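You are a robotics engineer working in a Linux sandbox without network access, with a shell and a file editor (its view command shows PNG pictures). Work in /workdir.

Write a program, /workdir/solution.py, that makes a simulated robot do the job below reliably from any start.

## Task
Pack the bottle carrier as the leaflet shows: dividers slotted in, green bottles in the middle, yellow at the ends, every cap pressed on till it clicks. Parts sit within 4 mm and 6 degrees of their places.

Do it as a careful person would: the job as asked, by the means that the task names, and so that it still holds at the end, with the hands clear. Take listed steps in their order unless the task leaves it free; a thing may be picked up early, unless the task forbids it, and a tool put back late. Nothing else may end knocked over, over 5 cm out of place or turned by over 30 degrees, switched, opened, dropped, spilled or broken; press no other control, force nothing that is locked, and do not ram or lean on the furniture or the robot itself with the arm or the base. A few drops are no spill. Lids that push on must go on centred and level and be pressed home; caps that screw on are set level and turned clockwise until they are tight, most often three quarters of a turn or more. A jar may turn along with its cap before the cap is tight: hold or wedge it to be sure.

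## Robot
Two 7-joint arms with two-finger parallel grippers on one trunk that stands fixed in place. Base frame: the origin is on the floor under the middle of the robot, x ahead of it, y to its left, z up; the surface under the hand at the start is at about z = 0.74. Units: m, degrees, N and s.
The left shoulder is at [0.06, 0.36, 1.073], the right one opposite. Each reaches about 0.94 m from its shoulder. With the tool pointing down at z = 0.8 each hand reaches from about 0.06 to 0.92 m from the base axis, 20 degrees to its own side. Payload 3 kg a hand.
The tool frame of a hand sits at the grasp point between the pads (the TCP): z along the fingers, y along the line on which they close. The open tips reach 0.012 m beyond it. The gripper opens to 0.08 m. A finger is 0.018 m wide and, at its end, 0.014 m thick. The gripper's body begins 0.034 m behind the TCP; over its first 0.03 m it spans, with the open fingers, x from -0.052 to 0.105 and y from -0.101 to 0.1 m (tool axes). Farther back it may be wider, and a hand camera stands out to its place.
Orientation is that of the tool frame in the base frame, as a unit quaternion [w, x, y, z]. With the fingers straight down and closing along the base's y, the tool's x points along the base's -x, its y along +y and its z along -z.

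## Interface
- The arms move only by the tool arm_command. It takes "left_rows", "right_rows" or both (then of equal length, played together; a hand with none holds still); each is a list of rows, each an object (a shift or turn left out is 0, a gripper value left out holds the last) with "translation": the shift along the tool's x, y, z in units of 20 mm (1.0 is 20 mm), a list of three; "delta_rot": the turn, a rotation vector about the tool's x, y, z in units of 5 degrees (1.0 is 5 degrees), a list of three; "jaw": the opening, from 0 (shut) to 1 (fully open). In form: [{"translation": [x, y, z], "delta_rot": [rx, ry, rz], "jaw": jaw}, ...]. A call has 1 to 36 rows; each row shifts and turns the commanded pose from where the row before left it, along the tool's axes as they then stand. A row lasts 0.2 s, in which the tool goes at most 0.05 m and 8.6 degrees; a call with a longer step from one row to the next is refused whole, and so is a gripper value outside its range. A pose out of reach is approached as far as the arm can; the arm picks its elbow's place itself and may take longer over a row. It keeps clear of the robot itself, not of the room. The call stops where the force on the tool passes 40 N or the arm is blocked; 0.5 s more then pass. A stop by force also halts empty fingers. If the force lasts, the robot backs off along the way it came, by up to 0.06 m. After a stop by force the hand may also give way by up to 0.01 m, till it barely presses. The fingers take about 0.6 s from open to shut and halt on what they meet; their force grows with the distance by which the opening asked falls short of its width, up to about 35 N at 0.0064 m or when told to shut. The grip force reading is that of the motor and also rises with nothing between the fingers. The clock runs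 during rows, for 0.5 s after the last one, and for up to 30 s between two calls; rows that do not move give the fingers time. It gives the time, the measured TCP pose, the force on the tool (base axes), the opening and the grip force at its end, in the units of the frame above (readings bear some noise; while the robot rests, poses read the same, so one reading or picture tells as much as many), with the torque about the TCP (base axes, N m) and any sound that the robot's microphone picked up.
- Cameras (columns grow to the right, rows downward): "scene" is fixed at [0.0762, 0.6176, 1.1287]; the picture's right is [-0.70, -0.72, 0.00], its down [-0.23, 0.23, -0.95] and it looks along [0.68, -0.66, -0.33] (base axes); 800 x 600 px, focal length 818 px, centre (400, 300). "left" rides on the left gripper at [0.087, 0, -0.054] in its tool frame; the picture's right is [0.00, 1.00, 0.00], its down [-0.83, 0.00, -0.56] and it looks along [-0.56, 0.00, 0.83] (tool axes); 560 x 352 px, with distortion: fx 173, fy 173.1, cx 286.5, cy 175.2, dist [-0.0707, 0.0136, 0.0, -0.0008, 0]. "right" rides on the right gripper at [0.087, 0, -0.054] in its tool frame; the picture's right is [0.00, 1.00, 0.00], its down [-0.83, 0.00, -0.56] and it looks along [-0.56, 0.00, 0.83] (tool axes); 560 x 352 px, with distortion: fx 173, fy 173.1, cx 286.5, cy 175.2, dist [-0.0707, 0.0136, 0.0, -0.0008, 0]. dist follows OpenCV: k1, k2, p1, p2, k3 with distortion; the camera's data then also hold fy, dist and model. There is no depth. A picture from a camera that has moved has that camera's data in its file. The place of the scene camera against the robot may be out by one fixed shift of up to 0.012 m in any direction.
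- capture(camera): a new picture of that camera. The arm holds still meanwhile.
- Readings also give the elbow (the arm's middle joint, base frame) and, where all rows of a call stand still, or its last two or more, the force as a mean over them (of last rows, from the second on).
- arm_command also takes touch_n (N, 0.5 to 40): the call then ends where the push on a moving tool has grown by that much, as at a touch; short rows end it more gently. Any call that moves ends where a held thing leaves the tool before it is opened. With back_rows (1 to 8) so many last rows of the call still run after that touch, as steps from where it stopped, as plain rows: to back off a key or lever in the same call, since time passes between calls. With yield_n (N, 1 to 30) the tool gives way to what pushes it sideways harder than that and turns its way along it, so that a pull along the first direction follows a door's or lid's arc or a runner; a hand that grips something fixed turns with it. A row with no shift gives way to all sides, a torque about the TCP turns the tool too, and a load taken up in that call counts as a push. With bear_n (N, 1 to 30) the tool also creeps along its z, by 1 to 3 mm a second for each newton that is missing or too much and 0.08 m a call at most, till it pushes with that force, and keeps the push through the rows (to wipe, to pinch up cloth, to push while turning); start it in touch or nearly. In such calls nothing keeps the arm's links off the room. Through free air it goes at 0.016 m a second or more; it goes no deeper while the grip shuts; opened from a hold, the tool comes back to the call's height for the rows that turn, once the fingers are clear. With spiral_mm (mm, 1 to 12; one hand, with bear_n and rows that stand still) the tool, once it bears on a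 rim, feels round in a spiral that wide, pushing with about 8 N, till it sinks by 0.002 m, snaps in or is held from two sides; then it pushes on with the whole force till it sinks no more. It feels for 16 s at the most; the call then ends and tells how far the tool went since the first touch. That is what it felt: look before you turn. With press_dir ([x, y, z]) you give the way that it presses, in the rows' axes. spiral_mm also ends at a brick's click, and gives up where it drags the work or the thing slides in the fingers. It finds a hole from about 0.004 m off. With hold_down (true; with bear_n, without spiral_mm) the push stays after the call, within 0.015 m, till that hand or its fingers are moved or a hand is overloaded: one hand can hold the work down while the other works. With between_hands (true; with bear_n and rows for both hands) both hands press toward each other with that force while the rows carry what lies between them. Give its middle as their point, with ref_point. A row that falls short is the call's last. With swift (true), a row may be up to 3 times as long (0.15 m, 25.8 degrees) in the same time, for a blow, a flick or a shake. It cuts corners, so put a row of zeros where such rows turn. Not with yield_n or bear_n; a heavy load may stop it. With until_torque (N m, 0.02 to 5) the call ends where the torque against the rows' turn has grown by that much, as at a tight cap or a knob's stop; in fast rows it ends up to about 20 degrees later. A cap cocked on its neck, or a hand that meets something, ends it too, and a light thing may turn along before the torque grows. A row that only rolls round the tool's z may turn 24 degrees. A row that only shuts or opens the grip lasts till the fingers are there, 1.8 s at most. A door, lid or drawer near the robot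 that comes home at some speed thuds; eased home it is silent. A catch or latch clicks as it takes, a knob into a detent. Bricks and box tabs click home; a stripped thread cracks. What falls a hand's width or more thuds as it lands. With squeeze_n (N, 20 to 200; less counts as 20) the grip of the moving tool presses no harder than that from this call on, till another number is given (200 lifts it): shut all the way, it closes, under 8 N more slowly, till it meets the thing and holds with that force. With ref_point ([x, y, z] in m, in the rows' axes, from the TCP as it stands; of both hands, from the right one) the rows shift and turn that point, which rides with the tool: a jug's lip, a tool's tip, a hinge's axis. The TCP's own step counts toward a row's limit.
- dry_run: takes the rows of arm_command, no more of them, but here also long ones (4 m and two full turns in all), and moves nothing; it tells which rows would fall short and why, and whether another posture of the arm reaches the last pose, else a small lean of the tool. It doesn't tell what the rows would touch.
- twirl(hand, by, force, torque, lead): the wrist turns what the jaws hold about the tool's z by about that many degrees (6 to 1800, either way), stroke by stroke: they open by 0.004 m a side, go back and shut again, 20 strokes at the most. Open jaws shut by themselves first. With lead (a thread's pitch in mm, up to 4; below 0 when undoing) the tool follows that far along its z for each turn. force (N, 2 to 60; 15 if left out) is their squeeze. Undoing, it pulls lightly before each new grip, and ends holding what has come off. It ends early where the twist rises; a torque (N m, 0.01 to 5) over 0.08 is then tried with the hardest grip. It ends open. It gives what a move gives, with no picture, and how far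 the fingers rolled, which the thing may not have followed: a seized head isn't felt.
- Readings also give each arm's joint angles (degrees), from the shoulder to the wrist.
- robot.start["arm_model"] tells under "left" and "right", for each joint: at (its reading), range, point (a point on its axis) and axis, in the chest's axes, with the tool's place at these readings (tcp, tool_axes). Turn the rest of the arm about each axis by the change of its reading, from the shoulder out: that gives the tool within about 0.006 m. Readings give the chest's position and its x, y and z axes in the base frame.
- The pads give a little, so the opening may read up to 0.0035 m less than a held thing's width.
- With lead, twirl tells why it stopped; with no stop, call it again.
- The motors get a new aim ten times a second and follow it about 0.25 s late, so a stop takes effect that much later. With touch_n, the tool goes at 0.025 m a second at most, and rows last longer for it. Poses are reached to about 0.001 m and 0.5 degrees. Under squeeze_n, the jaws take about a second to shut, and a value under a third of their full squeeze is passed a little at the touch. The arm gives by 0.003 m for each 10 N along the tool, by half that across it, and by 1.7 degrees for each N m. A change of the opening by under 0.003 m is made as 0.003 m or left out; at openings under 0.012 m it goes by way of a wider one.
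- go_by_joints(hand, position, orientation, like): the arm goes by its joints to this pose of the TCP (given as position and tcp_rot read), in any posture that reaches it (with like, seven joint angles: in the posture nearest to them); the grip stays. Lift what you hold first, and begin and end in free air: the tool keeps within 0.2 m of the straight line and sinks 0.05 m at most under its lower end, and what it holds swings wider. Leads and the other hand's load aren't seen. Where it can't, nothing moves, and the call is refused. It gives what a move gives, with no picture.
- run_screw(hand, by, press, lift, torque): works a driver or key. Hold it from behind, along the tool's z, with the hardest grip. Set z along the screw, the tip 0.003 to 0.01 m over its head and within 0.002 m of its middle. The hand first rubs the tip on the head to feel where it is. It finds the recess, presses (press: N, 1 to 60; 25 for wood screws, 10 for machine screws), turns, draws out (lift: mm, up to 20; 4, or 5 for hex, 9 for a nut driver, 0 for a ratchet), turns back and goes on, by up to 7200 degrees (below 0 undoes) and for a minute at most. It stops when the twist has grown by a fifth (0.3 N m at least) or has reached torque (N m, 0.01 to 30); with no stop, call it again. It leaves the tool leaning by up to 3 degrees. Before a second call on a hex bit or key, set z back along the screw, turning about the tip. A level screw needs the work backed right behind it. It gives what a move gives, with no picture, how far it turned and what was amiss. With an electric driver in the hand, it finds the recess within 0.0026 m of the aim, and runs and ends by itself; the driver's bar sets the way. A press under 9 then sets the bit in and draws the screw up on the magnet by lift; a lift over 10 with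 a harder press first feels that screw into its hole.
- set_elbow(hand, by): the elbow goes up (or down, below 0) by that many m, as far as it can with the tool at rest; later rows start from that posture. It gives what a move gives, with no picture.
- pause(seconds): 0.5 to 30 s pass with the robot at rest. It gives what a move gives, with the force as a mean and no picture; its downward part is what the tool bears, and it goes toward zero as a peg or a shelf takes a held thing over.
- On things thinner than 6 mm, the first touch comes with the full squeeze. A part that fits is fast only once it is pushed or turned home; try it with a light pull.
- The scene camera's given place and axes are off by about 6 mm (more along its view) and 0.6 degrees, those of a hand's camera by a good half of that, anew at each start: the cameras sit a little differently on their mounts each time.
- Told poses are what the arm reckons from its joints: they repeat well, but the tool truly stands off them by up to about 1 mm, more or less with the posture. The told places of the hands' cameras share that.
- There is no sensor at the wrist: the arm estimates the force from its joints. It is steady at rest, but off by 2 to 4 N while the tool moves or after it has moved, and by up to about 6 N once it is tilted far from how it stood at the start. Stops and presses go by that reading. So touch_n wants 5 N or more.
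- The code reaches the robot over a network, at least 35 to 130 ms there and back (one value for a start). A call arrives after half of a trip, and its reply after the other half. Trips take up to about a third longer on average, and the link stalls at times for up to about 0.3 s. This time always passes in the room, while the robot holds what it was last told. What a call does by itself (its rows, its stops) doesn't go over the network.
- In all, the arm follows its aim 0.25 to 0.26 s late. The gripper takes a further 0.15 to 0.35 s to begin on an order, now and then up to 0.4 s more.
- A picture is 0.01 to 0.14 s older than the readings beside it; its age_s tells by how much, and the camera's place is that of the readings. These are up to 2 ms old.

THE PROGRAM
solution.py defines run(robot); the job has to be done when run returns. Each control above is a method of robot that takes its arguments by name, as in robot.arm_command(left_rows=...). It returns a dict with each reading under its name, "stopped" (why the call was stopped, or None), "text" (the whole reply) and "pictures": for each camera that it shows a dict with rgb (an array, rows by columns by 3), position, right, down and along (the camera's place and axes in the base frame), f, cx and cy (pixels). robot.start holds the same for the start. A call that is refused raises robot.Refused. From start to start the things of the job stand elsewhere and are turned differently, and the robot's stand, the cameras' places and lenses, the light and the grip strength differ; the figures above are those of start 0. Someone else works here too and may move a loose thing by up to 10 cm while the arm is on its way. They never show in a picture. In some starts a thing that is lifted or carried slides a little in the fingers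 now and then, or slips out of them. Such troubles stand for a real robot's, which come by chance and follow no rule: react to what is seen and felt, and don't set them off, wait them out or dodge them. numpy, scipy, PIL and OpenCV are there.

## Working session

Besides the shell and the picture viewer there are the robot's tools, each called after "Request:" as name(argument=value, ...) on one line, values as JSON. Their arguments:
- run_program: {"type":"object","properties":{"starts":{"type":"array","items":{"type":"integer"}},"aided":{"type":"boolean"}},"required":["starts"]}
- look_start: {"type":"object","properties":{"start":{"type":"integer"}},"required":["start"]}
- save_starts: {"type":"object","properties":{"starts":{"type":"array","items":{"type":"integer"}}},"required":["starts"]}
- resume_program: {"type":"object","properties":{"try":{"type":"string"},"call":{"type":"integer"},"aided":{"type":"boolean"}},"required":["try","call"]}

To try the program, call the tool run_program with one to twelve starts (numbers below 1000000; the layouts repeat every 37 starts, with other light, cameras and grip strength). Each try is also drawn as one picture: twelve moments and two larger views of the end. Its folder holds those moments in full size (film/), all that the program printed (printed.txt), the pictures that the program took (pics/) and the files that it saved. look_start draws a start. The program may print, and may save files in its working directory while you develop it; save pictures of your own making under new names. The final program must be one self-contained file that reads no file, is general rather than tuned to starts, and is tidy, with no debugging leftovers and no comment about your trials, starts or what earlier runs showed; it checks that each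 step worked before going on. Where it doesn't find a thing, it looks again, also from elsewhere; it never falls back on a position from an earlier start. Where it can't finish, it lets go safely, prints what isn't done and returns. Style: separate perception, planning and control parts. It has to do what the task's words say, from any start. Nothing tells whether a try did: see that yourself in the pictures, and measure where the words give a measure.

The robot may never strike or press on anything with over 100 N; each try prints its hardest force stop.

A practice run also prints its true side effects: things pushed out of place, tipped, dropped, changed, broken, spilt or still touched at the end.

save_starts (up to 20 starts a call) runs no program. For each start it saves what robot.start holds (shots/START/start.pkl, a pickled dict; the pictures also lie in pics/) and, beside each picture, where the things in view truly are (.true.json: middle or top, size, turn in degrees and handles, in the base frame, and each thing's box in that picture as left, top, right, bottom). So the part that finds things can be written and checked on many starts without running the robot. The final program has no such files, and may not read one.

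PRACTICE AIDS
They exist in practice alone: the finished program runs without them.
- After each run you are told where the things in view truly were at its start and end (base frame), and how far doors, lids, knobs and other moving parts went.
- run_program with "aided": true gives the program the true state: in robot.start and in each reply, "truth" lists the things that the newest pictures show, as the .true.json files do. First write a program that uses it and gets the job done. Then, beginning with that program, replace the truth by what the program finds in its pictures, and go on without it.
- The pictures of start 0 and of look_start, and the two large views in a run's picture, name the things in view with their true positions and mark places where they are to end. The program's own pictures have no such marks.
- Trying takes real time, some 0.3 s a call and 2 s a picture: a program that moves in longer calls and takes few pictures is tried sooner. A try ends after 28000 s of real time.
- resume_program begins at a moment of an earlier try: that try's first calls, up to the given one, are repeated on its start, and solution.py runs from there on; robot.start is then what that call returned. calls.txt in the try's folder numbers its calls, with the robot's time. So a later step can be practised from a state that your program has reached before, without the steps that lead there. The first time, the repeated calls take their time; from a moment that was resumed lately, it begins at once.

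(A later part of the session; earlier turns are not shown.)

```bash
cd /workdir && ls && wc -l src/*.py && cat src/10_basics.py src/20_views.py
```

```text
__pycache__
a1.py
a2.py
a3.py
base0.py
base1.py
build.sh
c2.py
c3.py
c4.py
calib_dev.py
ck.py
dev_tail.py
dv.py
e1.py
e2.py
e3.py
e4.py
e5.py
e6.py
e7.py
e8.py
e9.py
ed.py
pics
runs
shots
solution.py
src
src_bak_030
start0
t1.py
t10.py
t11.py
t12.py
t13.py
t14.py
t15.py
t16.py
t17.py
t18.py
t19.py
t2.py
t20.py
t21.py
t22.py
t23.py
t24.py
t25.py
t26.py
t26b.py
t3.py
t30.py
t31.py
t32.py
t33.py
t4.py
t5.py
t6.py
t7.py
t8.py
t9.py
tmp
tools.py
v1.png
v2.png
  198 src/10_basics.py
  180 src/20_views.py
  180 src/21_outlines.py
  118 src/22_search.py
  230 src/24_scene.py
  460 src/30_planning.py
  176 src/40_control.py
  406 src/50_job.py
 1948 total
"""Pack the bottle carrier: dividers, green bottles, yellow bottles, caps.

The file has five parts: sizes, perception, planning, control, and the job that ties them together.
Lengths are in metres and angles in degrees; places are in the base frame unless said otherwise.
"""
from collections import Counter, namedtuple
from contextlib import suppress
from dataclasses import dataclass, field
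from functools import cached_property, lru_cache, partial
from itertools import product

import cv2
import numpy as np
from scipy.optimize import linear_sum_assignment
from scipy.spatial.transform import Rotation

# ======================================================================================
# Sizes and small geometry helpers
# ======================================================================================

TABLE = 0.74

CARRIER_HALF = np.array([0.0546, 0.1066])      # outer half width (x) and half length (y)
CARRIER_HEIGHT = 0.0614
CARRIER_WALL = 0.004
CARRIER_TAPER = 0.002                          # how far the foot stands in from the rim
CARRIER_FLOOR = 0.004
CELL_PITCH = 0.052

DIVIDER_HEIGHT = 0.056
DIVIDER_THICKNESS = 0.003
RACK_HALF = np.array([0.068, 0.045])
RACK_FLOOR = 0.005
RACK_HEIGHT = 0.020
RACK_SLOTS = (-0.051, -0.017, 0.017, 0.051)    # nearest first; the last holds the long divider

BOTTLE_RADIUS = 0.022
BOTTLE_HEIGHT = 0.139
SHOULDER, COLLAR, NECK = 0.097, 0.116, 0.122   # heights at which these parts begin
COLLAR_RADIUS, NECK_RADIUS, FOIL_RADIUS = 0.013, 0.0101, 0.00925
LABEL_BAND = (0.026, 0.061)
CAP_RADIUS, CAP_BORE = 0.0145, 0.0108
CAP_HEIGHT = 0.022
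CAP_OVERLAP = 0.017                            # how far a seated cap reaches down over the neck

BOTTLES, DIVIDERS = ("green", "yellow"), ("long", "short")
NAMES = {"green": "green bottle", "yellow": "yellow bottle", "long": "long divider", "short": "short divider",
         "cap": "cap", "carrier": "carrier", "rack": "divider rack"}
BOXES = {"carrier": (*CARRIER_HALF, CARRIER_HEIGHT), "rack": (*RACK_HALF, RACK_HEIGHT),
         "long": (DIVIDER_THICKNESS / 2, 0.102, DIVIDER_HEIGHT),
         "short": (DIVIDER_THICKNESS / 2, 0.050, DIVIDER_HEIGHT)}
PROFILES = {"cap": ((0.0, CAP_HEIGHT), (CAP_RADIUS, CAP_RADIUS)),
            **dict.fromkeys(BOTTLES, ((0.0, SHOULDER, COLLAR, NECK, NECK + 1e-4, BOTTLE_HEIGHT),
                                      (BOTTLE_RADIUS,) * 2 + (COLLAR_RADIUS,) * 2 + (NECK_RADIUS,) * 2))}

FULL_OPENING = 0.08
FINGERTIP = 0.011                              # how far the tips reach beyond the TCP
STANDING, LYING, UPSIDE_DOWN = 0, 90, 180
UP = np.array([0.0, 0.0, 1.0])
POINTING_DOWN = np.diag([-1.0, 1.0, -1.0])


def turn(x=0.0, y=0.0, z=0.0):
    """Rotation matrix of a rotation vector given in degrees."""
    return cv2.Rodrigues(np.radians([x, y, z]))[0]


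def turn_between(start, end):
    """Rotation vector in degrees, in the axes of start, that leads to end."""
    return np.degrees(Rotation.from_matrix(start.T @ end).as_rotvec())


def wrap(angle, around=0.0, period=360.0):
    return (angle - around + period / 2) % period - period / 2 + around


def unit(vectors):
    return vectors / np.maximum(np.linalg.norm(vectors, axis=-1, keepdims=True), 1e-12)


def ramp(values, zero, one):
    return np.clip((values - zero) / (one - zero), 0.0, 1.0)


@dataclass
class Pose:
    """A rigid frame: where its origin is and how its axes lie."""
    at: np.ndarray
    axes: np.ndarray = field(default_factory=lambda: np.eye(3))

    @staticmethod
    def flat(x, y, yaw=0.0, z=TABLE):
        return Pose(np.array([x, y, z], float), turn(z=yaw))

    @staticmethod
    def hand(at, yaw, lean=0.0):
        """A tool pointing down; a positive lean raises its camera side."""
        return Pose(np.array(at, float), turn(z=yaw) @ POINTING_DOWN @ turn(y=lean))

    def __mul__(self, other):
        return Pose(self.at + self.axes @ other.at, self.axes @ other.axes)

    def inverse(self):
        return Pose(-self.axes.T @ self.at, self.axes.T)

    def world(self, points):
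        return np.asarray(points) @ self.axes.T + self.at

    def local(self, points):
        return (np.asarray(points) - self.at) @ self.axes

    def shifted(self, x=0.0, y=0.0, z=0.0):
        """The same frame, moved along the base axes."""
        return Pose(self.at + [x, y, z], self.axes)

    def at_height(self, z):
        return self.shifted(z=z - self.at[2])

    def nudged(self, change):
        """The frame moved by (x, y, z in mm, turns about x, y, z in degrees) in its own axes."""
        return self * Pose(np.asarray(change[:3]) * 1e-3, turn(*change[3:]))

    @property
    def xy(self):
        return self.at[:2]

    @property
    def yaw(self):
        """Heading of the y axis against the base's y."""
        return np.degrees(np.arctan2(-self.axes[0, 1], self.axes[1, 1]))

    @property
    def tilt(self):
        return np.degrees(np.arccos(np.clip(self.axes[2, 2], -1, 1)))


def distance(first, second):
    return float(np.linalg.norm(first.xy - second.xy))


def rest_frame(kind, tipped):
    """The frame of a round thing that is tipped toward x by this angle, against the spot under its middle."""
    (*_, height), (radius, *_) = PROFILES[kind]
    axes = turn(y=tipped)
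    return Pose(UP * (radius if tipped == LYING else height / 2) - axes @ UP * height / 2, axes)


@dataclass(eq=False)
class Thing:
    """A thing on the table. Its frame lies in the middle of its underside; a divider runs along y."""
    kind: str
    pose: Pose

    @property
    def height(self):
        return BOXES[self.kind][2] if self.kind in BOXES else PROFILES[self.kind][0][-1]

    @property
    def middle(self):
        return self.pose.world(UP * self.height / 2)

    @property
    def half_width(self):
        return np.hypot(*BOXES[self.kind][:2]) if self.kind in BOXES else PROFILES[self.kind][1][0]

    @property
    def radius(self):
        """Of the smallest ball round the middle that holds the thing."""
        return np.hypot(self.half_width, self.height / 2)

    @property
    def tipped(self):
        """STANDING, LYING or UPSIDE_DOWN."""
        return 90 * round(self.pose.tilt / 90)

    @property
    def footing(self):
        """The level frame on which the thing rests, under its middle."""
        return self.pose * rest_frame(self.kind, self.tipped).inverse() if self.tipped else self.pose

    def gap(self, points):
        """Distance of points from the thing; below zero inside it."""
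        x, y, z = np.moveaxis(self.pose.local(points), -1, 0)
        beyond = [np.maximum(-z, z - self.height)]
        if self.kind in BOXES:
            beyond += [np.abs(x) - BOXES[self.kind][0], np.abs(y) - BOXES[self.kind][1]]
        else:
            beyond += [np.hypot(x, y) - np.interp(z, *PROFILES[self.kind])]
        return np.linalg.norm(np.maximum(beyond, 0), axis=0) + np.minimum(np.max(beyond, axis=0), 0)

    def moved_to(self, pose):
        return Thing(self.kind, pose)


class Setback(Exception):
    """A step did not work; the job looks again and decides anew."""


# ======================================================================================
# Perception
# ======================================================================================

MOUNT = Pose(np.array([0.08665, 0.0, -0.0533]), turn(y=-34.19) @ turn(z=90.0))
MOUNT_SPREAD = (3.0, 3.0, 3.0, 0.6, 0.6, 0.6)
PAD_HALF_WIDTH, PAD_FRONT, PAD_BACK = 0.0084, 0.0101, -0.0052
PAD_THICKNESS_SIDE, PAD_THICKNESS_BACK = 0.0094, 0.0081

# Mixes of balanced red, green and blue in which a thing is brighter than what surrounds it.
CHANNELS = {"red": (1.0, -1.3, 0.3), "yellow": (0.0, 1.0, -1.0), "green": (-1.0, 1.0, 0.0),
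            "brown": (0.0, 1.3, -1.5), "white": (0.0, 0.0, 1.0), "tinted": (0.0, 0.0, -1.0),
            "dark": (-0.33, -0.33, -0.33)}

Curve = namedtuple("Curve", "view channel points pixels normals usable")
Fit = namedtuple("Fit", "values support count weakest")    # weakest: the support of the worst curve


def table_part(image):
    """Pixels of the part of a picture that mostly shows the table top."""
    return image[:210:3, ::3].reshape(-1, 3)


class Camera:
    """What is learnt about a hand's camera: its true seat on its mount, and its colour cast."""

    def __init__(self, picture):
        self.mount = MOUNT
        table = np.median(table_part(picture["rgb"]), axis=0)
        self.cast = (table / table.mean()).astype(np.float32)


class View:
    """One picture, with the tool's place and opening when it was taken."""

    def __init__(self, camera, picture, position, opening):
        self.camera, self.picture, self.opening = camera, picture, opening
        u, _, vt = np.linalg.svd(np.column_stack([picture[k] for k in ("right", "down", "along")]))
        self.tool = Pose(np.array(position, float), u @ vt @ MOUNT.axes.T)
        colour = picture["rgb"].astype(np.float32) / camera.cast
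        table = table_part(colour)
        grey = table[np.ptp(table, axis=1) < 0.12 * table.max(axis=1)]
        self.colour = colour / np.float32(np.median(grey if len(grey) > 100 else table))
        self._channels = {}

    @property
    def eye(self):
        return self.tool * self.camera.mount

    def project(self, points):
        """Pixels of points of any leading shape; those behind or far beside the lens go off the picture."""
        local = self.eye.local(points)
        depth = np.maximum(local[..., 2], 1e-4)
        x, y = np.clip(local[..., 0] / depth, -3, 3), np.clip(local[..., 1] / depth, -3, 3)
        k1, k2, p1, p2, k3 = self.picture["dist"]
        r2 = x * x + y * y
        gain = 1 + r2 * (k1 + r2 * (k2 + r2 * k3))
        column = self.picture["f"] * (x * gain + 2 * p1 * x * y + p2 * (r2 + 2 * x * x))
        row = self.picture["fy"] * (y * gain + p1 * (r2 + 2 * y * y) + 2 * p2 * x * y)
        return np.stack([column + self.picture["cx"] - 0.5, row + self.picture["cy"] - 0.5], axis=-1)

    def channel(self, name):
        """One of the mixes or, for "red hue" and the like, a mask, which does not fade in the shade."""
        if name.endswith(" hue"):
            return self.masks[name.removesuffix(" hue")]
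        if name not in self._channels:
            self._channels[name] = self.colour @ np.float32(CHANNELS[name])
        return self._channels[name]

    @cached_property
    def masks(self):
        """For each colour, how surely each pixel has it (0 to 1)."""
        colour = cv2.GaussianBlur(self.colour, (0, 0), 0.6)
        top = np.maximum(colour.max(axis=2), 0.2)
        warm, gold = (colour[..., 0] - colour[..., 1]) / top, (colour[..., 1] - colour[..., 2]) / top
        return {"red": ramp(warm, 0.22, 0.36) * ramp(gold - 0.2 * warm, 0.13, 0.06),
                "yellow": ramp(gold, 0.34, 0.44) * ramp(warm, -0.05, 0.08),
                "green": ramp(gold, 0.12, 0.24) * ramp(warm, -0.10, -0.22),
                "brown": (ramp(gold, 0.12, 0.19) * ramp(gold, 0.44, 0.36)
                          * ramp(warm, 0.08, 0.15) * ramp(warm, 0.45, 0.36)),
                "plain": ramp(np.hypot(warm, gold), 0.24, 0.14)}

    @cached_property
    def open_area(self):
        """1 where the picture shows the room, 0 on the gripper and at the border."""
        area = np.zeros(self.colour.shape[:2], np.float32)
        area[3:-3, 3:-3] = 1
        inner = self.opening / 2
        sections = [(0.0105, 0.009, 0.0, 0.0145), (-0.006, 0.009, 0.0, 0.0155),
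                    (-0.025, 0.011, 0.009, 0.027), (-0.036, 0.011, 0.009, 0.027)]
        blocks = [[(sx * x, side * (inner + y), z) for z, x, *ys in pair for y in ys for sx in (-1, 1)]
                  for pair in zip(sections, sections[1:]) for side in (-1, 1)]
        for block in blocks:
            pixels = self.project(self.tool.world(block)).round().astype(np.int32)
            cv2.fillConvexPoly(area, cv2.convexHull(pixels), 0)
        area[int(self.project(self.tool.world([0.018, 0.0, -0.034]))[1]):] = 0
        return cv2.erode(area, np.ones((3, 3)))

    @staticmethod
    def read(image, pixels):
        """Image values at pixels of any leading shape; 0 off the picture."""
        flat = pixels.reshape(-1, 2).astype(np.float32)
        rows = np.pad(flat, ((0, -len(flat) % 256), (0, 0))).reshape(-1, 256, 2)
        return cv2.remap(image, rows, None, cv2.INTER_LINEAR).ravel()[:len(flat)].reshape(pixels.shape[:-1])

    def from_above(self, height, *images):
        """The images redrawn on the search grid, for the plane at this height over the table."""
        pixels = self.project(GRID + (TABLE + height) * UP).astype(np.float32)
        return [cv2.remap(image, pixels, None, cv2.INTER_LINEAR) for image in images]

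    def hidden(self, points, things):
        """Which of the points lie behind one of the things."""
        eye = self.eye.at
        rays = points[:, None] + np.arange(0.003, 0.3, 0.006)[:, None] * unit(eye - points)[:, None]
        before_eye = ((eye - rays) * (eye - points)[:, None]).sum(axis=-1) > 0
        blocked = np.zeros(len(points), bool)
        for thing in things:
            near = before_eye & (np.linalg.norm(rays - thing.middle, axis=-1) < thing.radius + 0.002)
            if near.any():
                blocked[np.nonzero(near)[0][thing.gap(rays[near]) < 0.001]] = True
        return blocked

    def curve(self, channel, points, along, outward, usable=True, on_gripper=False):
        """Picture of an edge, across which the channel drops outward; with no channel, any step will do."""
        pixels, ahead, outside = self.project(np.stack([points, points + 2e-4 * along, points + 2e-4 * outward]))
        normals = unit(ahead - pixels)[:, ::-1] * [1, -1]
        normals *= np.where(((outside - pixels) * normals).sum(axis=1) < 0, -1, 1)[:, None]
        in_sight = np.ones(len(pixels), bool) if on_gripper else self.read(self.open_area, pixels) > 0.99
        return Curve(self, channel, points, pixels, normals, in_sight & usable)


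def find_edges(curve, reach, least_step=0.07):
    """Search along the normals for the drop of the channel; gives the pixels and which were found."""
    steps = np.arange(-reach - 1.5, reach + 1.51, 0.5)
    sideways = curve.normals[:, ::-1] * [1, -1]
    line = curve.pixels[:, None] + steps[:, None] * curve.normals[:, None]
    image = curve.view.channel(curve.channel or "white")
    profile = np.mean([View.read(image, line + k * sideways[:, None]) for k in (-0.8, 0, 0.8)], axis=0)
    drop, places = profile[:, :-4] - profile[:, 4:], steps[2:-2]
    if curve.channel is None:
        drop = np.abs(drop)
    inner = drop[:, 1:-1]
    peaks = (inner >= drop[:, :-2]) & (inner >= drop[:, 2:])
    best = np.argmax(inner * peaks * np.exp(-0.5 * (places[1:-1] / reach) ** 2), axis=1)
    rows = np.arange(len(best))
    before, peak, after = drop[rows, best], drop[rows, best + 1], drop[rows, best + 2]
    fine = np.clip(0.25 * (before - after) / np.minimum(before - 2 * peak + after, -1e-6), -0.5, 0.5)
    found = curve.usable & peaks[rows, best] & (peak > least_step)
    return curve.pixels + (places[best + 1] + fine)[:, None] * curve.normals, found


def fit_outline(model, spread, reaches, others=()):
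    """Find the values, about zero within spread, at which the model's curves lie on picture edges."""
    prior = np.asarray(spread, float) ** -2
    values = np.zeros(len(prior))
    for reach in reaches:
        curves = [curve._replace(usable=curve.usable & ~curve.view.hidden(curve.points, others))
                  for curve in model(values)]
        edges, found = map(np.concatenate, zip(*[find_edges(curve, reach) for curve in curves]))
        normals = np.concatenate([curve.normals for curve in curves])

        def misfit(trial):
            pixels = np.concatenate([curve.pixels for curve in model(trial)])
            return ((pixels - edges) * normals).sum(axis=1)[found]

        error = misfit(values)
        slopes = np.column_stack([(misfit(values + step) - error) / 0.02 for step in 0.02 * np.eye(len(values))])
        for scale in (0.6 * reach, 0.3 * reach, 0.2 * reach, 0.15 * reach):
            weights = 2.0 / (1 + (error / scale) ** 2)
            change = -np.linalg.solve(slopes.T @ (slopes * weights[:, None]) + np.diag(prior),
                                      slopes.T @ (weights * error) + prior * values)
            values, error = values + change, error + slopes @ change
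    close = found.copy()
    close[found] = np.abs(error) < 0.4 * reaches[-1]
    usable = np.array([curve.usable.sum() for curve in curves])
    hits = np.array([part.sum() for part in np.split(close, np.cumsum([len(curve.pixels) for curve in curves])[:-1])])
    weakest = (hits / np.maximum(usable, 1))[usable >= 5].min(initial=1.0)
    return Fit(values, hits.sum() / max(usable.sum(), 1), hits.sum(), weakest)
```

```bash
cd /workdir && cat src/21_outlines.py src/22_search.py
```

```text
# ---- Outlines of the things --------------------------------------------------------------

def straight_edge(view, channel, frame, start, end, outward, count, **options):
    points = frame.world(np.linspace(start, end, count))
    along = frame.axes @ unit(np.subtract(end, start))
    return view.curve(channel, points, along, frame.axes @ outward, **options)


def pad_outline(view):
    curves = []
    for side in (-1, 1):
        x, near, far, flank, back = (PAD_HALF_WIDTH, *(side * (view.opening / 2 + depth) for depth in
                                                       (0.0025, 0.0065, PAD_THICKNESS_SIDE, PAD_THICKNESS_BACK)))
        edges = [((x, near, PAD_FRONT), (x, far, PAD_FRONT), (0, 0, 1)),
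                 ((-x, near, PAD_BACK), (-x, far, PAD_BACK), (-1, 0, 0)),
                 ((x, flank, PAD_FRONT - 0.002), (x, flank, PAD_BACK + 0.002), (0, side, 0)),
                 ((x - 0.003, back, PAD_BACK), (0.002 - x, back, PAD_BACK), (0, side, 0))]
        curves += [straight_edge(view, "dark", view.tool, *edge, 4, on_gripper=True) for edge in edges]
    return curves


def carrier_outline(view, carrier, with_foot=True):
    """The outer edge of the rim where it borders on the background; on the sides that face the eye, the foot."""
    pose = carrier.pose
    eye = pose.local(view.eye.at)
    curves = []
    for axis, side in product((0, 1), (-1, 1)):
        outward, along = side * np.eye(3)[axis], np.eye(3)[1 - axis]
        sight = unit(np.array([CARRIER_HALF[axis] - side * eye[axis], eye[2] - CARRIER_HEIGHT]))
        rim = (outward * (CARRIER_HALF[axis] - 0.001 * (1 - sight[1]))
               + UP * (CARRIER_HEIGHT - 0.001 * (1 - abs(sight[0]))))
        foot = outward * (CARRIER_HALF[axis] - CARRIER_TAPER)
        reach = along * (CARRIER_HALF[1 - axis] - 0.009)
        curves += [straight_edge(view, "red", pose, rim - reach, rim + reach, outward, 24 - 10 * axis,
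                                 usable=sight[0] > -0.01),
                   straight_edge(view, "red hue", pose, foot - reach, foot + reach, outward, 12 - 5 * axis,
                                 usable=with_foot and sight[0] < -0.15)]
    return curves


def facing_sides(view, thing):
    """For each upright side of a box, given as (axis, sign): whether it faces the eye."""
    eye = thing.pose.local(view.eye.at)
    return {(axis, side): side * eye[axis] > BOXES[thing.kind][axis] for axis, side in product((0, 1), (-1, 1))}


def box_ends(view, thing, low=0.45):
    """The upright edges that bound a box against what lies behind it, from this share of its height up."""
    (*half, height), facing = BOXES[thing.kind], facing_sides(view, thing)
    return [straight_edge(view, "brown", thing.pose, *([x * half[0], y * half[1], z * height] for z in (0.94, low)),
                          unit(np.array([x, y, 0.0])), round(11 * (1 - low)), usable=facing[0, x] != facing[1, y])
            for x, y in product((-1, 1), repeat=2)]


def box_sides(view, thing, at_foot):
    """The long edges that bound a box against what lies behind it: at its far top, or at its near foot."""
    *half, height = BOXES[thing.kind]
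    curves = []
    for (axis, side), faces in facing_sides(view, thing).items():
        outward, reach = side * np.eye(3)[axis], np.eye(3)[1 - axis] * (half[1 - axis] - 0.004)
        middle = outward * half[axis] + UP * height * (not at_foot)
        if half[1 - axis] > 0.01:
            curves.append(straight_edge(view, "brown", thing.pose, middle - reach, middle + reach,
                                        -UP if at_foot else outward, 14, usable=faces == at_foot))
    return curves


def box_outline(view, thing):
    return box_ends(view, thing) + box_sides(view, thing, at_foot=False)


def held_divider_outline(view, divider):
    curves = box_ends(view, divider, 0.06) + box_sides(view, divider, at_foot=True)
    return curves + [curve._replace(channel="brown hue") for curve in curves]


def round_edge(view, channel, pose, heights, radii, angles, upright, outward=None, **options):
    """Points on a round thing, at angles counted from the side of the eye, on a flank or on a rim."""
    eye = pose.local(view.eye.at)
    heights, radii, angles = np.broadcast_arrays(heights, radii, np.radians(angles) + np.arctan2(eye[1], eye[0]))
    radial = np.stack([np.cos(angles), np.sin(angles), 0 * angles], axis=-1)
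    points = radial * radii[:, None] + UP * heights[:, None]
    along = unit(np.gradient(points, axis=0)) if upright else np.cross(UP, radial)
    outward = radial if outward is None else outward
    return view.curve(channel, pose.world(points), along @ pose.axes.T, outward @ pose.axes.T, **options)


def flanks(view, channel, thing, low, high, count, usable=True, **options):
    """The two sides of a round thing between two heights."""
    heights = np.linspace(low, high, count)
    radii = np.interp(heights, *PROFILES[thing.kind])
    eye = thing.pose.local(view.eye.at)
    cosine = (radii[0] + (radii[-1] - radii[0]) / (high - low) * (eye[2] - low)) / max(np.hypot(*eye[:2]), 1e-6)
    angle = np.degrees(np.arccos(np.clip(cosine, -1, 1)))
    return [round_edge(view, channel, thing.pose, heights, radii, side * angle, True,
                       usable=usable and abs(cosine) < 0.9, **options) for side in (-1, 1)]


def foil_outline(view, bottle, **options):
    return [round_edge(view, "white", bottle.pose, BOTTLE_HEIGHT, FOIL_RADIUS, np.linspace(-120, 120, 17), False,
                       **options)]


def bottle_outline(view, bottle, **options):
    sides = [*flanks(view, bottle.kind, bottle, LABEL_BAND[1] + 0.008, SHOULDER - 0.003, 5, **options),
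             *flanks(view, bottle.kind, bottle, SHOULDER + 0.003, COLLAR - 0.004, 4, **options)]
    if not bottle.tipped:
        return foil_outline(view, bottle, **options) + sides
    label = [round_edge(view, bottle.kind, bottle.pose, height, BOTTLE_RADIUS, np.linspace(-45, 45, 7), False, way * UP)
             for height, way in zip(LABEL_BAND, (1, -1))]
    return sides + label + flanks(view, bottle.kind, bottle, 0.004, LABEL_BAND[0] - 0.004, 4)


def held_bottle_outline(view, bottle):
    arc = np.linspace(-50, 50, 9)
    return [*bottle_outline(view, bottle, on_gripper=True),
            round_edge(view, bottle.kind, bottle.pose, 0.001, BOTTLE_RADIUS, arc, False),
            round_edge(view, "tinted", bottle.pose, LABEL_BAND[1], BOTTLE_RADIUS + 0.0004, arc, False)]


def cap_outline(view, cap):
    """The bright face that is on top, and the bore where the open end is in sight."""
    rim, circle = partial(round_edge, view, pose=cap.pose, upright=False), np.arange(0, 360, 20)
    if not cap.tipped:
        return [rim("white", heights=CAP_HEIGHT, radii=CAP_RADIUS - 0.0004, angles=circle)]
    eye = cap.pose.local(view.eye.at)
    bore = rim("dark", heights=0.0, radii=CAP_BORE, angles=circle, usable=unit(eye)[2] < -0.4)
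    if cap.tipped == UPSIDE_DOWN:
        return [bore, rim("white", heights=0.0, radii=CAP_RADIUS, angles=circle)]
    upper_side = np.linspace(-45, 45, 7) + wrap(180 - np.degrees(np.arctan2(eye[1], eye[0]))) / 2
    ends = [rim("white", heights=height, radii=CAP_RADIUS, angles=upper_side, outward=way * UP)
            for height, way in ((0.0, -1), (CAP_HEIGHT, 1))]
    return [bore, *ends, *flanks(view, "white", cap, 0.003, CAP_HEIGHT - 0.003, 4)]


def held_cap_outline(view, cap):
    rim = partial(round_edge, view, None, cap.pose, upright=False, on_gripper=True)
    return [rim(0.0, CAP_RADIUS, np.linspace(-55, 55, 13)),
            rim(CAP_HEIGHT, CAP_RADIUS - 0.0001, np.linspace(-60, 60, 11)),
            rim(CAP_HEIGHT - 0.0005, CAP_RADIUS - 0.0005, np.linspace(105, 255, 13)),
            *flanks(view, "white", cap, 0.008, CAP_HEIGHT - 0.003, 5, on_gripper=True)]


OUTLINES = {"carrier": carrier_outline, "cap": cap_outline, **dict.fromkeys(BOTTLES, bottle_outline),
            **dict.fromkeys(("rack", *DIVIDERS), box_outline)}
HELD_OUTLINES = {"cap": held_cap_outline, **dict.fromkeys(BOTTLES, held_bottle_outline),
                 **dict.fromkeys(DIVIDERS, held_divider_outline)}


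def refine(things, views, spread, reaches=(6, 3, 2), others=(), outline=None):
    """Fit things that move as one. The spread tells how far the first may be off: x, y, z in mm and three turns."""
    free, lead = np.nonzero(spread)[0], things[0].pose
    riders = [lead.inverse() * thing.pose for thing in things]

    def placed(values):
        pose = lead.nudged(np.bincount(free, values, 6))
        return [thing.moved_to(pose * rider) for thing, rider in zip(things, riders)]

    def model(values):
        return [curve for thing in placed(values) for view in views
                for curve in (outline or OUTLINES[thing.kind])(view, thing)]

    fit = fit_outline(model, np.asarray(spread)[free], reaches, others)
    return placed(fit.values)[0].pose, fit


def calibrate_hand_camera(camera, views, carrier):
    """Find how the camera truly sits on its hand, from the pads and the carrier's rim in several views."""
    def placed(values):
        camera.mount = MOUNT.nudged(values[:6])
        return carrier.moved_to(carrier.pose.nudged([*values[6:9], 0, 0, values[9]]))

    def model(values):
        moved = placed(values)
        return [curve for view in views for curve in carrier_outline(view, moved, with_foot=False) + pad_outline(view)]

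    fit = fit_outline(model, (*MOUNT_SPREAD, 30, 30, 1, 10), (14, 10, 6, 3, 2))
    return placed(fit.values).pose.at_height(TABLE), fit


# ---- Searching the table top -------------------------------------------------------------

GRID_STEP = 0.003
GRID = np.stack(np.meshgrid(np.arange(0.24, 0.95, GRID_STEP), np.arange(-0.58, 0.58, GRID_STEP), 0.0,
                            indexing="ij"), axis=-1)[:, :, 0].astype(np.float32)


def colour_map(views, colour, height):
    """For each spot at this height over the table: how surely it lies inside a thing of this colour."""
    shown = seen = 0.0
    for view in views:
        own, plain, sight = view.from_above(height, view.masks[colour], view.masks["plain"], view.open_area)
        shown, seen = shown + sight * own, seen + sight * np.maximum(own, plain)
    return (shown / (seen + 0.3)) ** 2


def stencil(inside, yaw=0.0, reach=0.14):
    """Filter kernel that averages over the spots, given in a turned frame, for which inside(x, y) holds."""
    steps = np.arange(-round(reach / GRID_STEP), round(reach / GRID_STEP) + 1) * GRID_STEP
    spots = np.stack(np.meshgrid(steps, steps, indexing="ij"), axis=-1) @ turn(z=yaw)[:2, :2]
    kernel = inside(spots[..., 0], spots[..., 1]).astype(np.float32)
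    return kernel / kernel.sum()


def band(half, inner, outer, x0=0.0):
    """The strip round a rectangle, from inner to outer beyond its edge."""
    def inside(x, y):
        beyond = np.maximum(np.abs(x - x0) - half[0], np.abs(y) - half[1])
        return (beyond > inner) & (beyond <= outer)
    return inside


def ring(inner, outer):
    return stencil(lambda x, y: (np.hypot(x, y) >= inner) & (np.hypot(x, y) < outer), reach=0.033)


def sweep(image, kernel):
    return cv2.filter2D(image, -1, kernel, borderType=cv2.BORDER_CONSTANT)


def peaks(score_at, yaws=(0,), least=0.1, apart=0.025):
    """The poses with the highest scores, best first, each with its score."""
    turned = np.array([score_at(yaw) for yaw in yaws])
    scores = turned.max(axis=0)
    while scores.max() > least:
        row, column = np.unravel_index(scores.argmax(), scores.shape)
        yield Pose.flat(*GRID[row, column, :2], yaws[turned[:, row, column].argmax()]), float(scores.max())
        scores[np.linalg.norm(GRID - GRID[row, column], axis=-1) < apart] = 0


def best_pose(score_at, yaws):
    return next(peaks(score_at, yaws, -np.inf))


def search_carrier(views):
    red = colour_map(views, "red", CARRIER_HEIGHT - 0.002) + colour_map(views, "red", 0.01)
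    return best_pose(lambda yaw: sweep(red / 2, stencil(band(CARRIER_HALF, -0.012, 0.0), yaw)
                                       - stencil(band(CARRIER_HALF, 0.0, 0.012), yaw)), range(-90, 90, 4))


def search_rack(views, dividers, carrier):
    """Gives the pose of the rack; dividers tells what should stand in its slots."""
    body, top = (colour_map(views, "brown", height) * (carrier.gap(GRID + TABLE * UP) > 0)
                 for height in (RACK_HEIGHT - 0.004, DIVIDER_HEIGHT - 0.004))
    boards = [(BOXES[divider.kind], x) for divider, x in zip(dividers, RACK_SLOTS)]

    def score_at(yaw):
        score = sweep(body, stencil(band(RACK_HALF, -0.012, 0.0), yaw) - stencil(band(RACK_HALF, 0.0, 0.012), yaw))
        for box, x in boards:
            score += sweep(top, stencil(band(box, -1, 0.001, x), yaw) - stencil(band(box, 0.008, 0.016, x), yaw)) / 2
        return score
    return best_pose(score_at, range(-60, 61, 4))


def search_standing_bottles(views, colour):
    base, body, neck = (colour_map(views, colour, height) for height in (0.012, 0.08, 0.128))
    disc, around = ring(0.0, BOTTLE_RADIUS - 0.004), ring(BOTTLE_RADIUS + 0.003, BOTTLE_RADIUS + 0.009)
    parts = (sweep(base, disc - 0.5 * around), sweep(body, disc - 0.5 * around),
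             sweep(neck, ring(0.0, 0.009) - 0.5 * ring(0.014, 0.022)))
    return peaks(lambda _: np.cbrt(np.prod(np.maximum(parts, 0), axis=0)), apart=2 * BOTTLE_RADIUS - 0.006)


def search_lying_bottles(views, colour):
    body, bottle = colour_map(views, colour, BOTTLE_RADIUS), Thing(colour, rest_frame(colour, LYING))

    def gap(x, y):
        return bottle.gap(np.stack([x, y, 0 * x + BOTTLE_RADIUS], axis=-1))

    def coloured(x, y):
        return (gap(x, y) < -0.003) & (np.digitize(x + BOTTLE_HEIGHT / 2, LABEL_BAND) != 1)

    return peaks(lambda yaw: sweep(body, stencil(coloured, yaw, 0.09)
                                   - stencil(lambda x, y: (gap(x, y) < 0.012) & ~coloured(x, y), yaw, 0.09)),
                 range(0, 360, 10), apart=0.04)


def search_caps(views, tipped):
    """Spots where the top of a cap would be plain, and brighter than what lies round it."""
    height, bright = {STANDING: (CAP_HEIGHT, 0.009), UPSIDE_DOWN: (CAP_HEIGHT, 0.0125), LYING: (0.026, 0.006)}[tipped]
    headings = [np.array([np.cos(angle), np.sin(angle)]) for angle in np.arange(10) * np.pi / 5]
    inner, outer = ([stencil(lambda x, y: np.hypot(x - radius * dx, y - radius * dy) < 0.0035, reach=0.024)
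                     for dx, dy in headings] for radius in (bright, 0.019))
    total = seen = 0.0
    for view in views:
        light, plain, sight = view.from_above(height, view.channel("white"), view.masks["plain"], view.open_area)
        drops = np.sort([1 - sweep(light, out) / (sweep(light, within) + 0.05) for within, out in zip(inner, outer)], 0)
        weight = sweep(plain * sight, ring(0.0, CAP_RADIUS)) ** 4
        total, seen = total + weight * ramp(drops[1:4].mean(axis=0), 0.08, 0.25), seen + weight
    return peaks(lambda _: total / (seen + 0.5))


def search_parts(views, kind, tipped):
    """Footings at which a bottle or a cap may be, the likeliest first."""
    if kind == "cap":
        return [pose for pose, _ in search_caps(views, tipped)]
    return [pose for pose, _ in (search_lying_bottles if tipped else search_standing_bottles)(views, kind)]
```

```bash
cd /workdir && cat src/24_scene.py
```

```text
# ---- What is known of the scene ----------------------------------------------------------

ON_TABLE = (10, 10, 0, 0, 0, 0)        # spreads for refine: sliding, and sliding with turning
ON_TABLE_TURNED = (10, 10, 0, 0, 0, 5)
ON_ITS_SIDE = (0, 10, 10, 10, 0, 0)
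LEAST_SUPPORT = {STANDING: 0.45, LYING: 0.66, UPSIDE_DOWN: 0.66}
SURE_SUPPORT = {"cap": 0.8, **dict.fromkeys(BOTTLES, LEAST_SUPPORT[STANDING])}
LEAST_HELD_SUPPORT = {"cap": 0.72, **dict.fromkeys((*BOTTLES, *DIVIDERS), 0.5)}


@dataclass(eq=False)
class Seat:
    kind: str
    place: Pose        # in the carrier's frame
    filled: bool = False
    clicked: bool = False

    @property
    def done(self):
        return self.filled and (self.clicked or self.kind != "cap")


def leaflet_seats():
    """The places of all parts, in the order of the leaflet."""
    cells = [(x * CELL_PITCH, y * CELL_PITCH) for y in (0.5, -0.5, 1.5, -1.5) for x in (0.5, -0.5)]
    return [Seat("long", Pose.flat(0, 0, 0, CARRIER_FLOOR)),
            *(Seat("short", Pose.flat(0, y * CELL_PITCH, 90, CARRIER_FLOOR)) for y in (0, 1, -1)),
            *(Seat("green" if abs(y) < CELL_PITCH else "yellow", Pose.flat(x, y, 0, CARRIER_FLOOR)) for x, y in cells),
            *(Seat("cap", Pose.flat(x, y, 0, CARRIER_FLOOR + BOTTLE_HEIGHT - CAP_OVERLAP)) for x, y in cells)]


class Scene:
    def __init__(self):
        self.carrier = Thing("carrier", Pose.flat(0, 0))
        self.rack = Thing("rack", Pose.flat(0, 0))
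        self.slots = [Thing(kind, self.rack.pose * Pose.flat(x, 0, 0, RACK_FLOOR))
                      for kind, x in zip(("short", "short", "short", "long"), RACK_SLOTS)]
        self.loose = []
        self.seats = leaflet_seats()
        self.homes = {}        # where the carrier and the rack stood at first
        self.failed_picks = []

    @property
    def racked(self):
        """The dividers that are not in the carrier yet; they leave the rack from its far end."""
        return self.slots[:len(self.open_seats(*DIVIDERS))]

    def seated(self, seat):
        return Thing(seat.kind, self.carrier.pose * seat.place)

    @property
    def packed(self):
        return [self.seated(seat) for seat in self.seats if seat.filled]

    def open_seats(self, *kinds):
        return [seat for seat in self.seats if not seat.filled and seat.kind in (kinds or NAMES)]

    def things(self, *without):
        everything = [self.carrier, self.rack, *self.racked, *self.loose, *self.packed]
        return [thing for thing in everything if thing not in without]

    def move_rack(self, pose):
        change = pose * self.rack.pose.inverse()
        for thing in (self.rack, *self.racked):
            thing.pose = change * thing.pose

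    def remove(self, thing):
        self.loose = [other for other in self.loose if other is not thing]


def best_views(views, thing, others, count=4):
    """The nearest views that have the thing's top in sight."""
    top = np.array([2 * thing.middle - thing.footing.at])

    def drawback(view):
        covered = view.read(view.open_area, view.project(top))[0] < 0.5 or view.hidden(top, others)[0]
        return np.linalg.norm(view.eye.at - top) + covered
    return sorted(views, key=drawback)[:count]


def carrier_in(scene, views, in_front=(), spread=(5, 5, 0, 0, 0, 2)):
    """The carrier's pose as these views show it, or None if it is not about where it is thought to be."""
    others = [*(thing for thing in (*scene.loose, *scene.packed) if thing.kind not in DIVIDERS), *in_front]
    pose, fit = refine([scene.carrier], views, spread, (7, 4, 2.5), others)
    return pose if fit.support > 0.6 and fit.count >= 12 and (fit.weakest > 0.3 or len(views) > 1) else None


def track_carrier(scene, views, in_front=(), **options):
    pose = carrier_in(scene, views, in_front, **options)
    scene.carrier.pose = pose or scene.carrier.pose
    return pose is not None


def find_carrier(scene, views, in_front=()):
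    """Keep the carrier's pose if the views bear it out, or else search for it."""
    for searching in (False, True):
        if searching:
            scene.carrier.pose = search_carrier(views)[0]
        if track_carrier(scene, best_views(views, scene.carrier, []), in_front, spread=ON_TABLE_TURNED):
            return True
    return False


def find_rack(scene, views):
    pose, score = search_rack(views, scene.racked, scene.carrier)
    if score < 0.2:
        return False
    scene.move_rack(pose)
    if scene.racked:
        lead = scene.racked[0]
        pose, _ = refine(scene.racked, best_views(views, lead, []), ON_TABLE_TURNED, (5, 3, 2),
                         [scene.carrier, *scene.loose, *scene.packed])
        scene.move_rack(pose * lead.pose.inverse() * scene.rack.pose)
    return True


def sightings(views, kind, tipped, others, count):
    """Things that the search suggests and whose outline is really in the pictures, each with its fit."""
    spots = [spot for spot in search_parts(views, kind, tipped)
             if all(other.gap(spot.at + 0.01 * UP) > 0 for other in others)]
    for spot, yaw in product(spots[:count], range(0, 360, 30 if (kind, tipped) == ("cap", LYING) else 360)):
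        thing = Thing(kind, spot * Pose.flat(0, 0, yaw, 0) * rest_frame(kind, tipped))
        thing.pose, fit = refine([thing], best_views(views, thing, others),
                                 ON_ITS_SIDE if tipped == LYING else ON_TABLE, (10, 6, 4, 3), others)
        if fit.support >= LEAST_SUPPORT[tipped] and fit.count >= 14:
            yield thing, fit


def distinct(seen, others):
    """Of sightings that overlap, the one with the most hits over misses stays; the clearest come first."""
    kept = []
    for thing, fit in sorted(seen, key=lambda pair: pair[1].count * (1 / pair[1].support - 2)):
        if all(other.gap(thing.middle) > 0.008 for other in (*dict(kept), *others)):
            kept.append((thing, fit))
    return kept


def find_parts(views, kind, others, wanted):
    """The loose bottles or caps of a kind. Lying ones are looked for only if too few are seen clearly."""
    seen = distinct([pair for tipped in ((STANDING, UPSIDE_DOWN) if kind == "cap" else (STANDING,))
                     for pair in sightings(views, kind, tipped, others, wanted + 8)], others)
    sure = [thing for thing, fit in seen if fit.support >= SURE_SUPPORT[kind]]
    if len(sure) < wanted:
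        seen = distinct([*seen, *sightings(views, kind, LYING, [*others, *sure], 8)], others)
    return [thing for thing, _ in seen[:wanted]]


def seen_in_seat(scene, seat, views):
    """Whether the top of a bottle or a cap shows at its place in the carrier."""
    thing = scene.seated(seat)
    _, fit = refine([thing], best_views(views, thing, []), (2, 2, 0, 0, 0, 0), (4, 3, 2),
                    outline=cap_outline if seat.kind == "cap" else foil_outline)
    return fit.support > 0.5 and fit.count >= 14


def read_scene(scene, views):
    """Find everything anew; gives the kinds of the things that should be about but were not found."""
    scene.loose = []
    missing = [] if find_carrier(scene, views) else ["carrier"]
    for kind in (*BOTTLES, "cap"):
        seats, others = scene.open_seats(kind), [scene.carrier, *scene.packed, *scene.loose]
        if not seats:
            continue
        found = find_parts(views, kind, others, len(seats))
        if len(found) < len(seats) and scene.open_seats()[0].kind == kind:
            for seat in seats:
                seat.filled = seen_in_seat(scene, seat, views)
        scene.loose += found
        missing += [kind] * (len(scene.open_seats(kind)) - len(found))
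    return missing + ([] if find_rack(scene, views) else ["rack"])


def locate(scene, thing, views):
    """Correct the pose of a thing from close views; False if it is not about where it was.

    A divider may have slid along its slot. Its top hardly shows against the rack, so its ends have to bear it out.
    """
    others, board = scene.things(thing, scene.rack, *scene.racked), thing.kind in DIVIDERS
    spread = ON_TABLE_TURNED if board else ON_ITS_SIDE if thing.tipped == LYING else ON_TABLE
    for slide in (0, -12, 12, -24, 24) if board else (0,):
        pose, fit = refine([thing.moved_to(thing.pose.nudged((0, slide, 0, 0, 0, 0)))], views, spread, (9, 5, 3), others)
        if board:
            _, fit = refine([thing.moved_to(pose)], views[:1], (0.5, 0.5, 0, 0, 0, 0), (3,), others, box_ends)
        if fit.support > 0.55 and fit.count >= 5:
            thing.pose = pose
            return True
    return False


def locate_neck(view, bottle, in_front):
    """Where the mouth of a packed bottle is, or None if its foil is not seen."""
    pose, fit = refine([bottle], [view], (4, 4, 0, 0, 0, 0), (8, 4, 2), in_front, foil_outline)
    return pose.world(UP * BOTTLE_HEIGHT) if fit.count >= 8 else None


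def measure_held(view, thing, tool, doubted, others=()):
    """The pose of a held thing, or None if it is not seen.

    The jaws leave it free only to slide along the pads and to turn about the line on which they close.
    Unless its pose is doubted, it counts as having slipped only where that explains the picture clearly better.
    """
    grip, board = thing.pose.local(tool.at), thing.kind in DIVIDERS
    along, about = np.eye(3)[[1, 0] if board else [0, 1]]

    def attempt(slide, sink, angle, play=(8, 8, 10), reaches=(7, 4, 3)):
        axes = turn(*(angle * about))
        start = thing.pose * Pose(grip - axes @ grip + 1e-3 * (slide * along - sink * UP), axes)
        spread = (*(play[0] * along + 0.5 * about + play[1] * UP), *(play[2] * about))
        return refine([thing.moved_to(start)], [view], spread, reaches, others, HELD_OUTLINES[thing.kind])

    pose, fit = attempt(0, 0, 0, (2, 0.7, 0.3), (4, 3))
    if fit.support < 0.9 or doubted:
        starts = [(0, 0, 0)] if fit.support > 0.6 else product((0, -12, 12, -24, 24) if board else (0, -6, 6),
                                                               (0, 7), (0, -10, 10))
        slipped, better = max((attempt(*start) for start in starts), key=lambda result: result[1].count)
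        if better.count > (1.05 if doubted else 1.2) * fit.count and better.support > LEAST_HELD_SUPPORT[thing.kind]:
            return slipped
    return pose if fit.support > 0.55 else None


def measure_from_aside(scene, view, held, tool, doubted):
    """The pose of a held divider from the other hand's view, set against the carrier so that arm errors cancel."""
    carrier = carrier_in(scene, [view], [held])
    if carrier is None:
        return None
    error = carrier * scene.carrier.pose.inverse()
    pose = measure_held(view, held.moved_to(error * held.pose), error * tool, doubted, scene.loose)
    return pose and error.inverse() * pose
```

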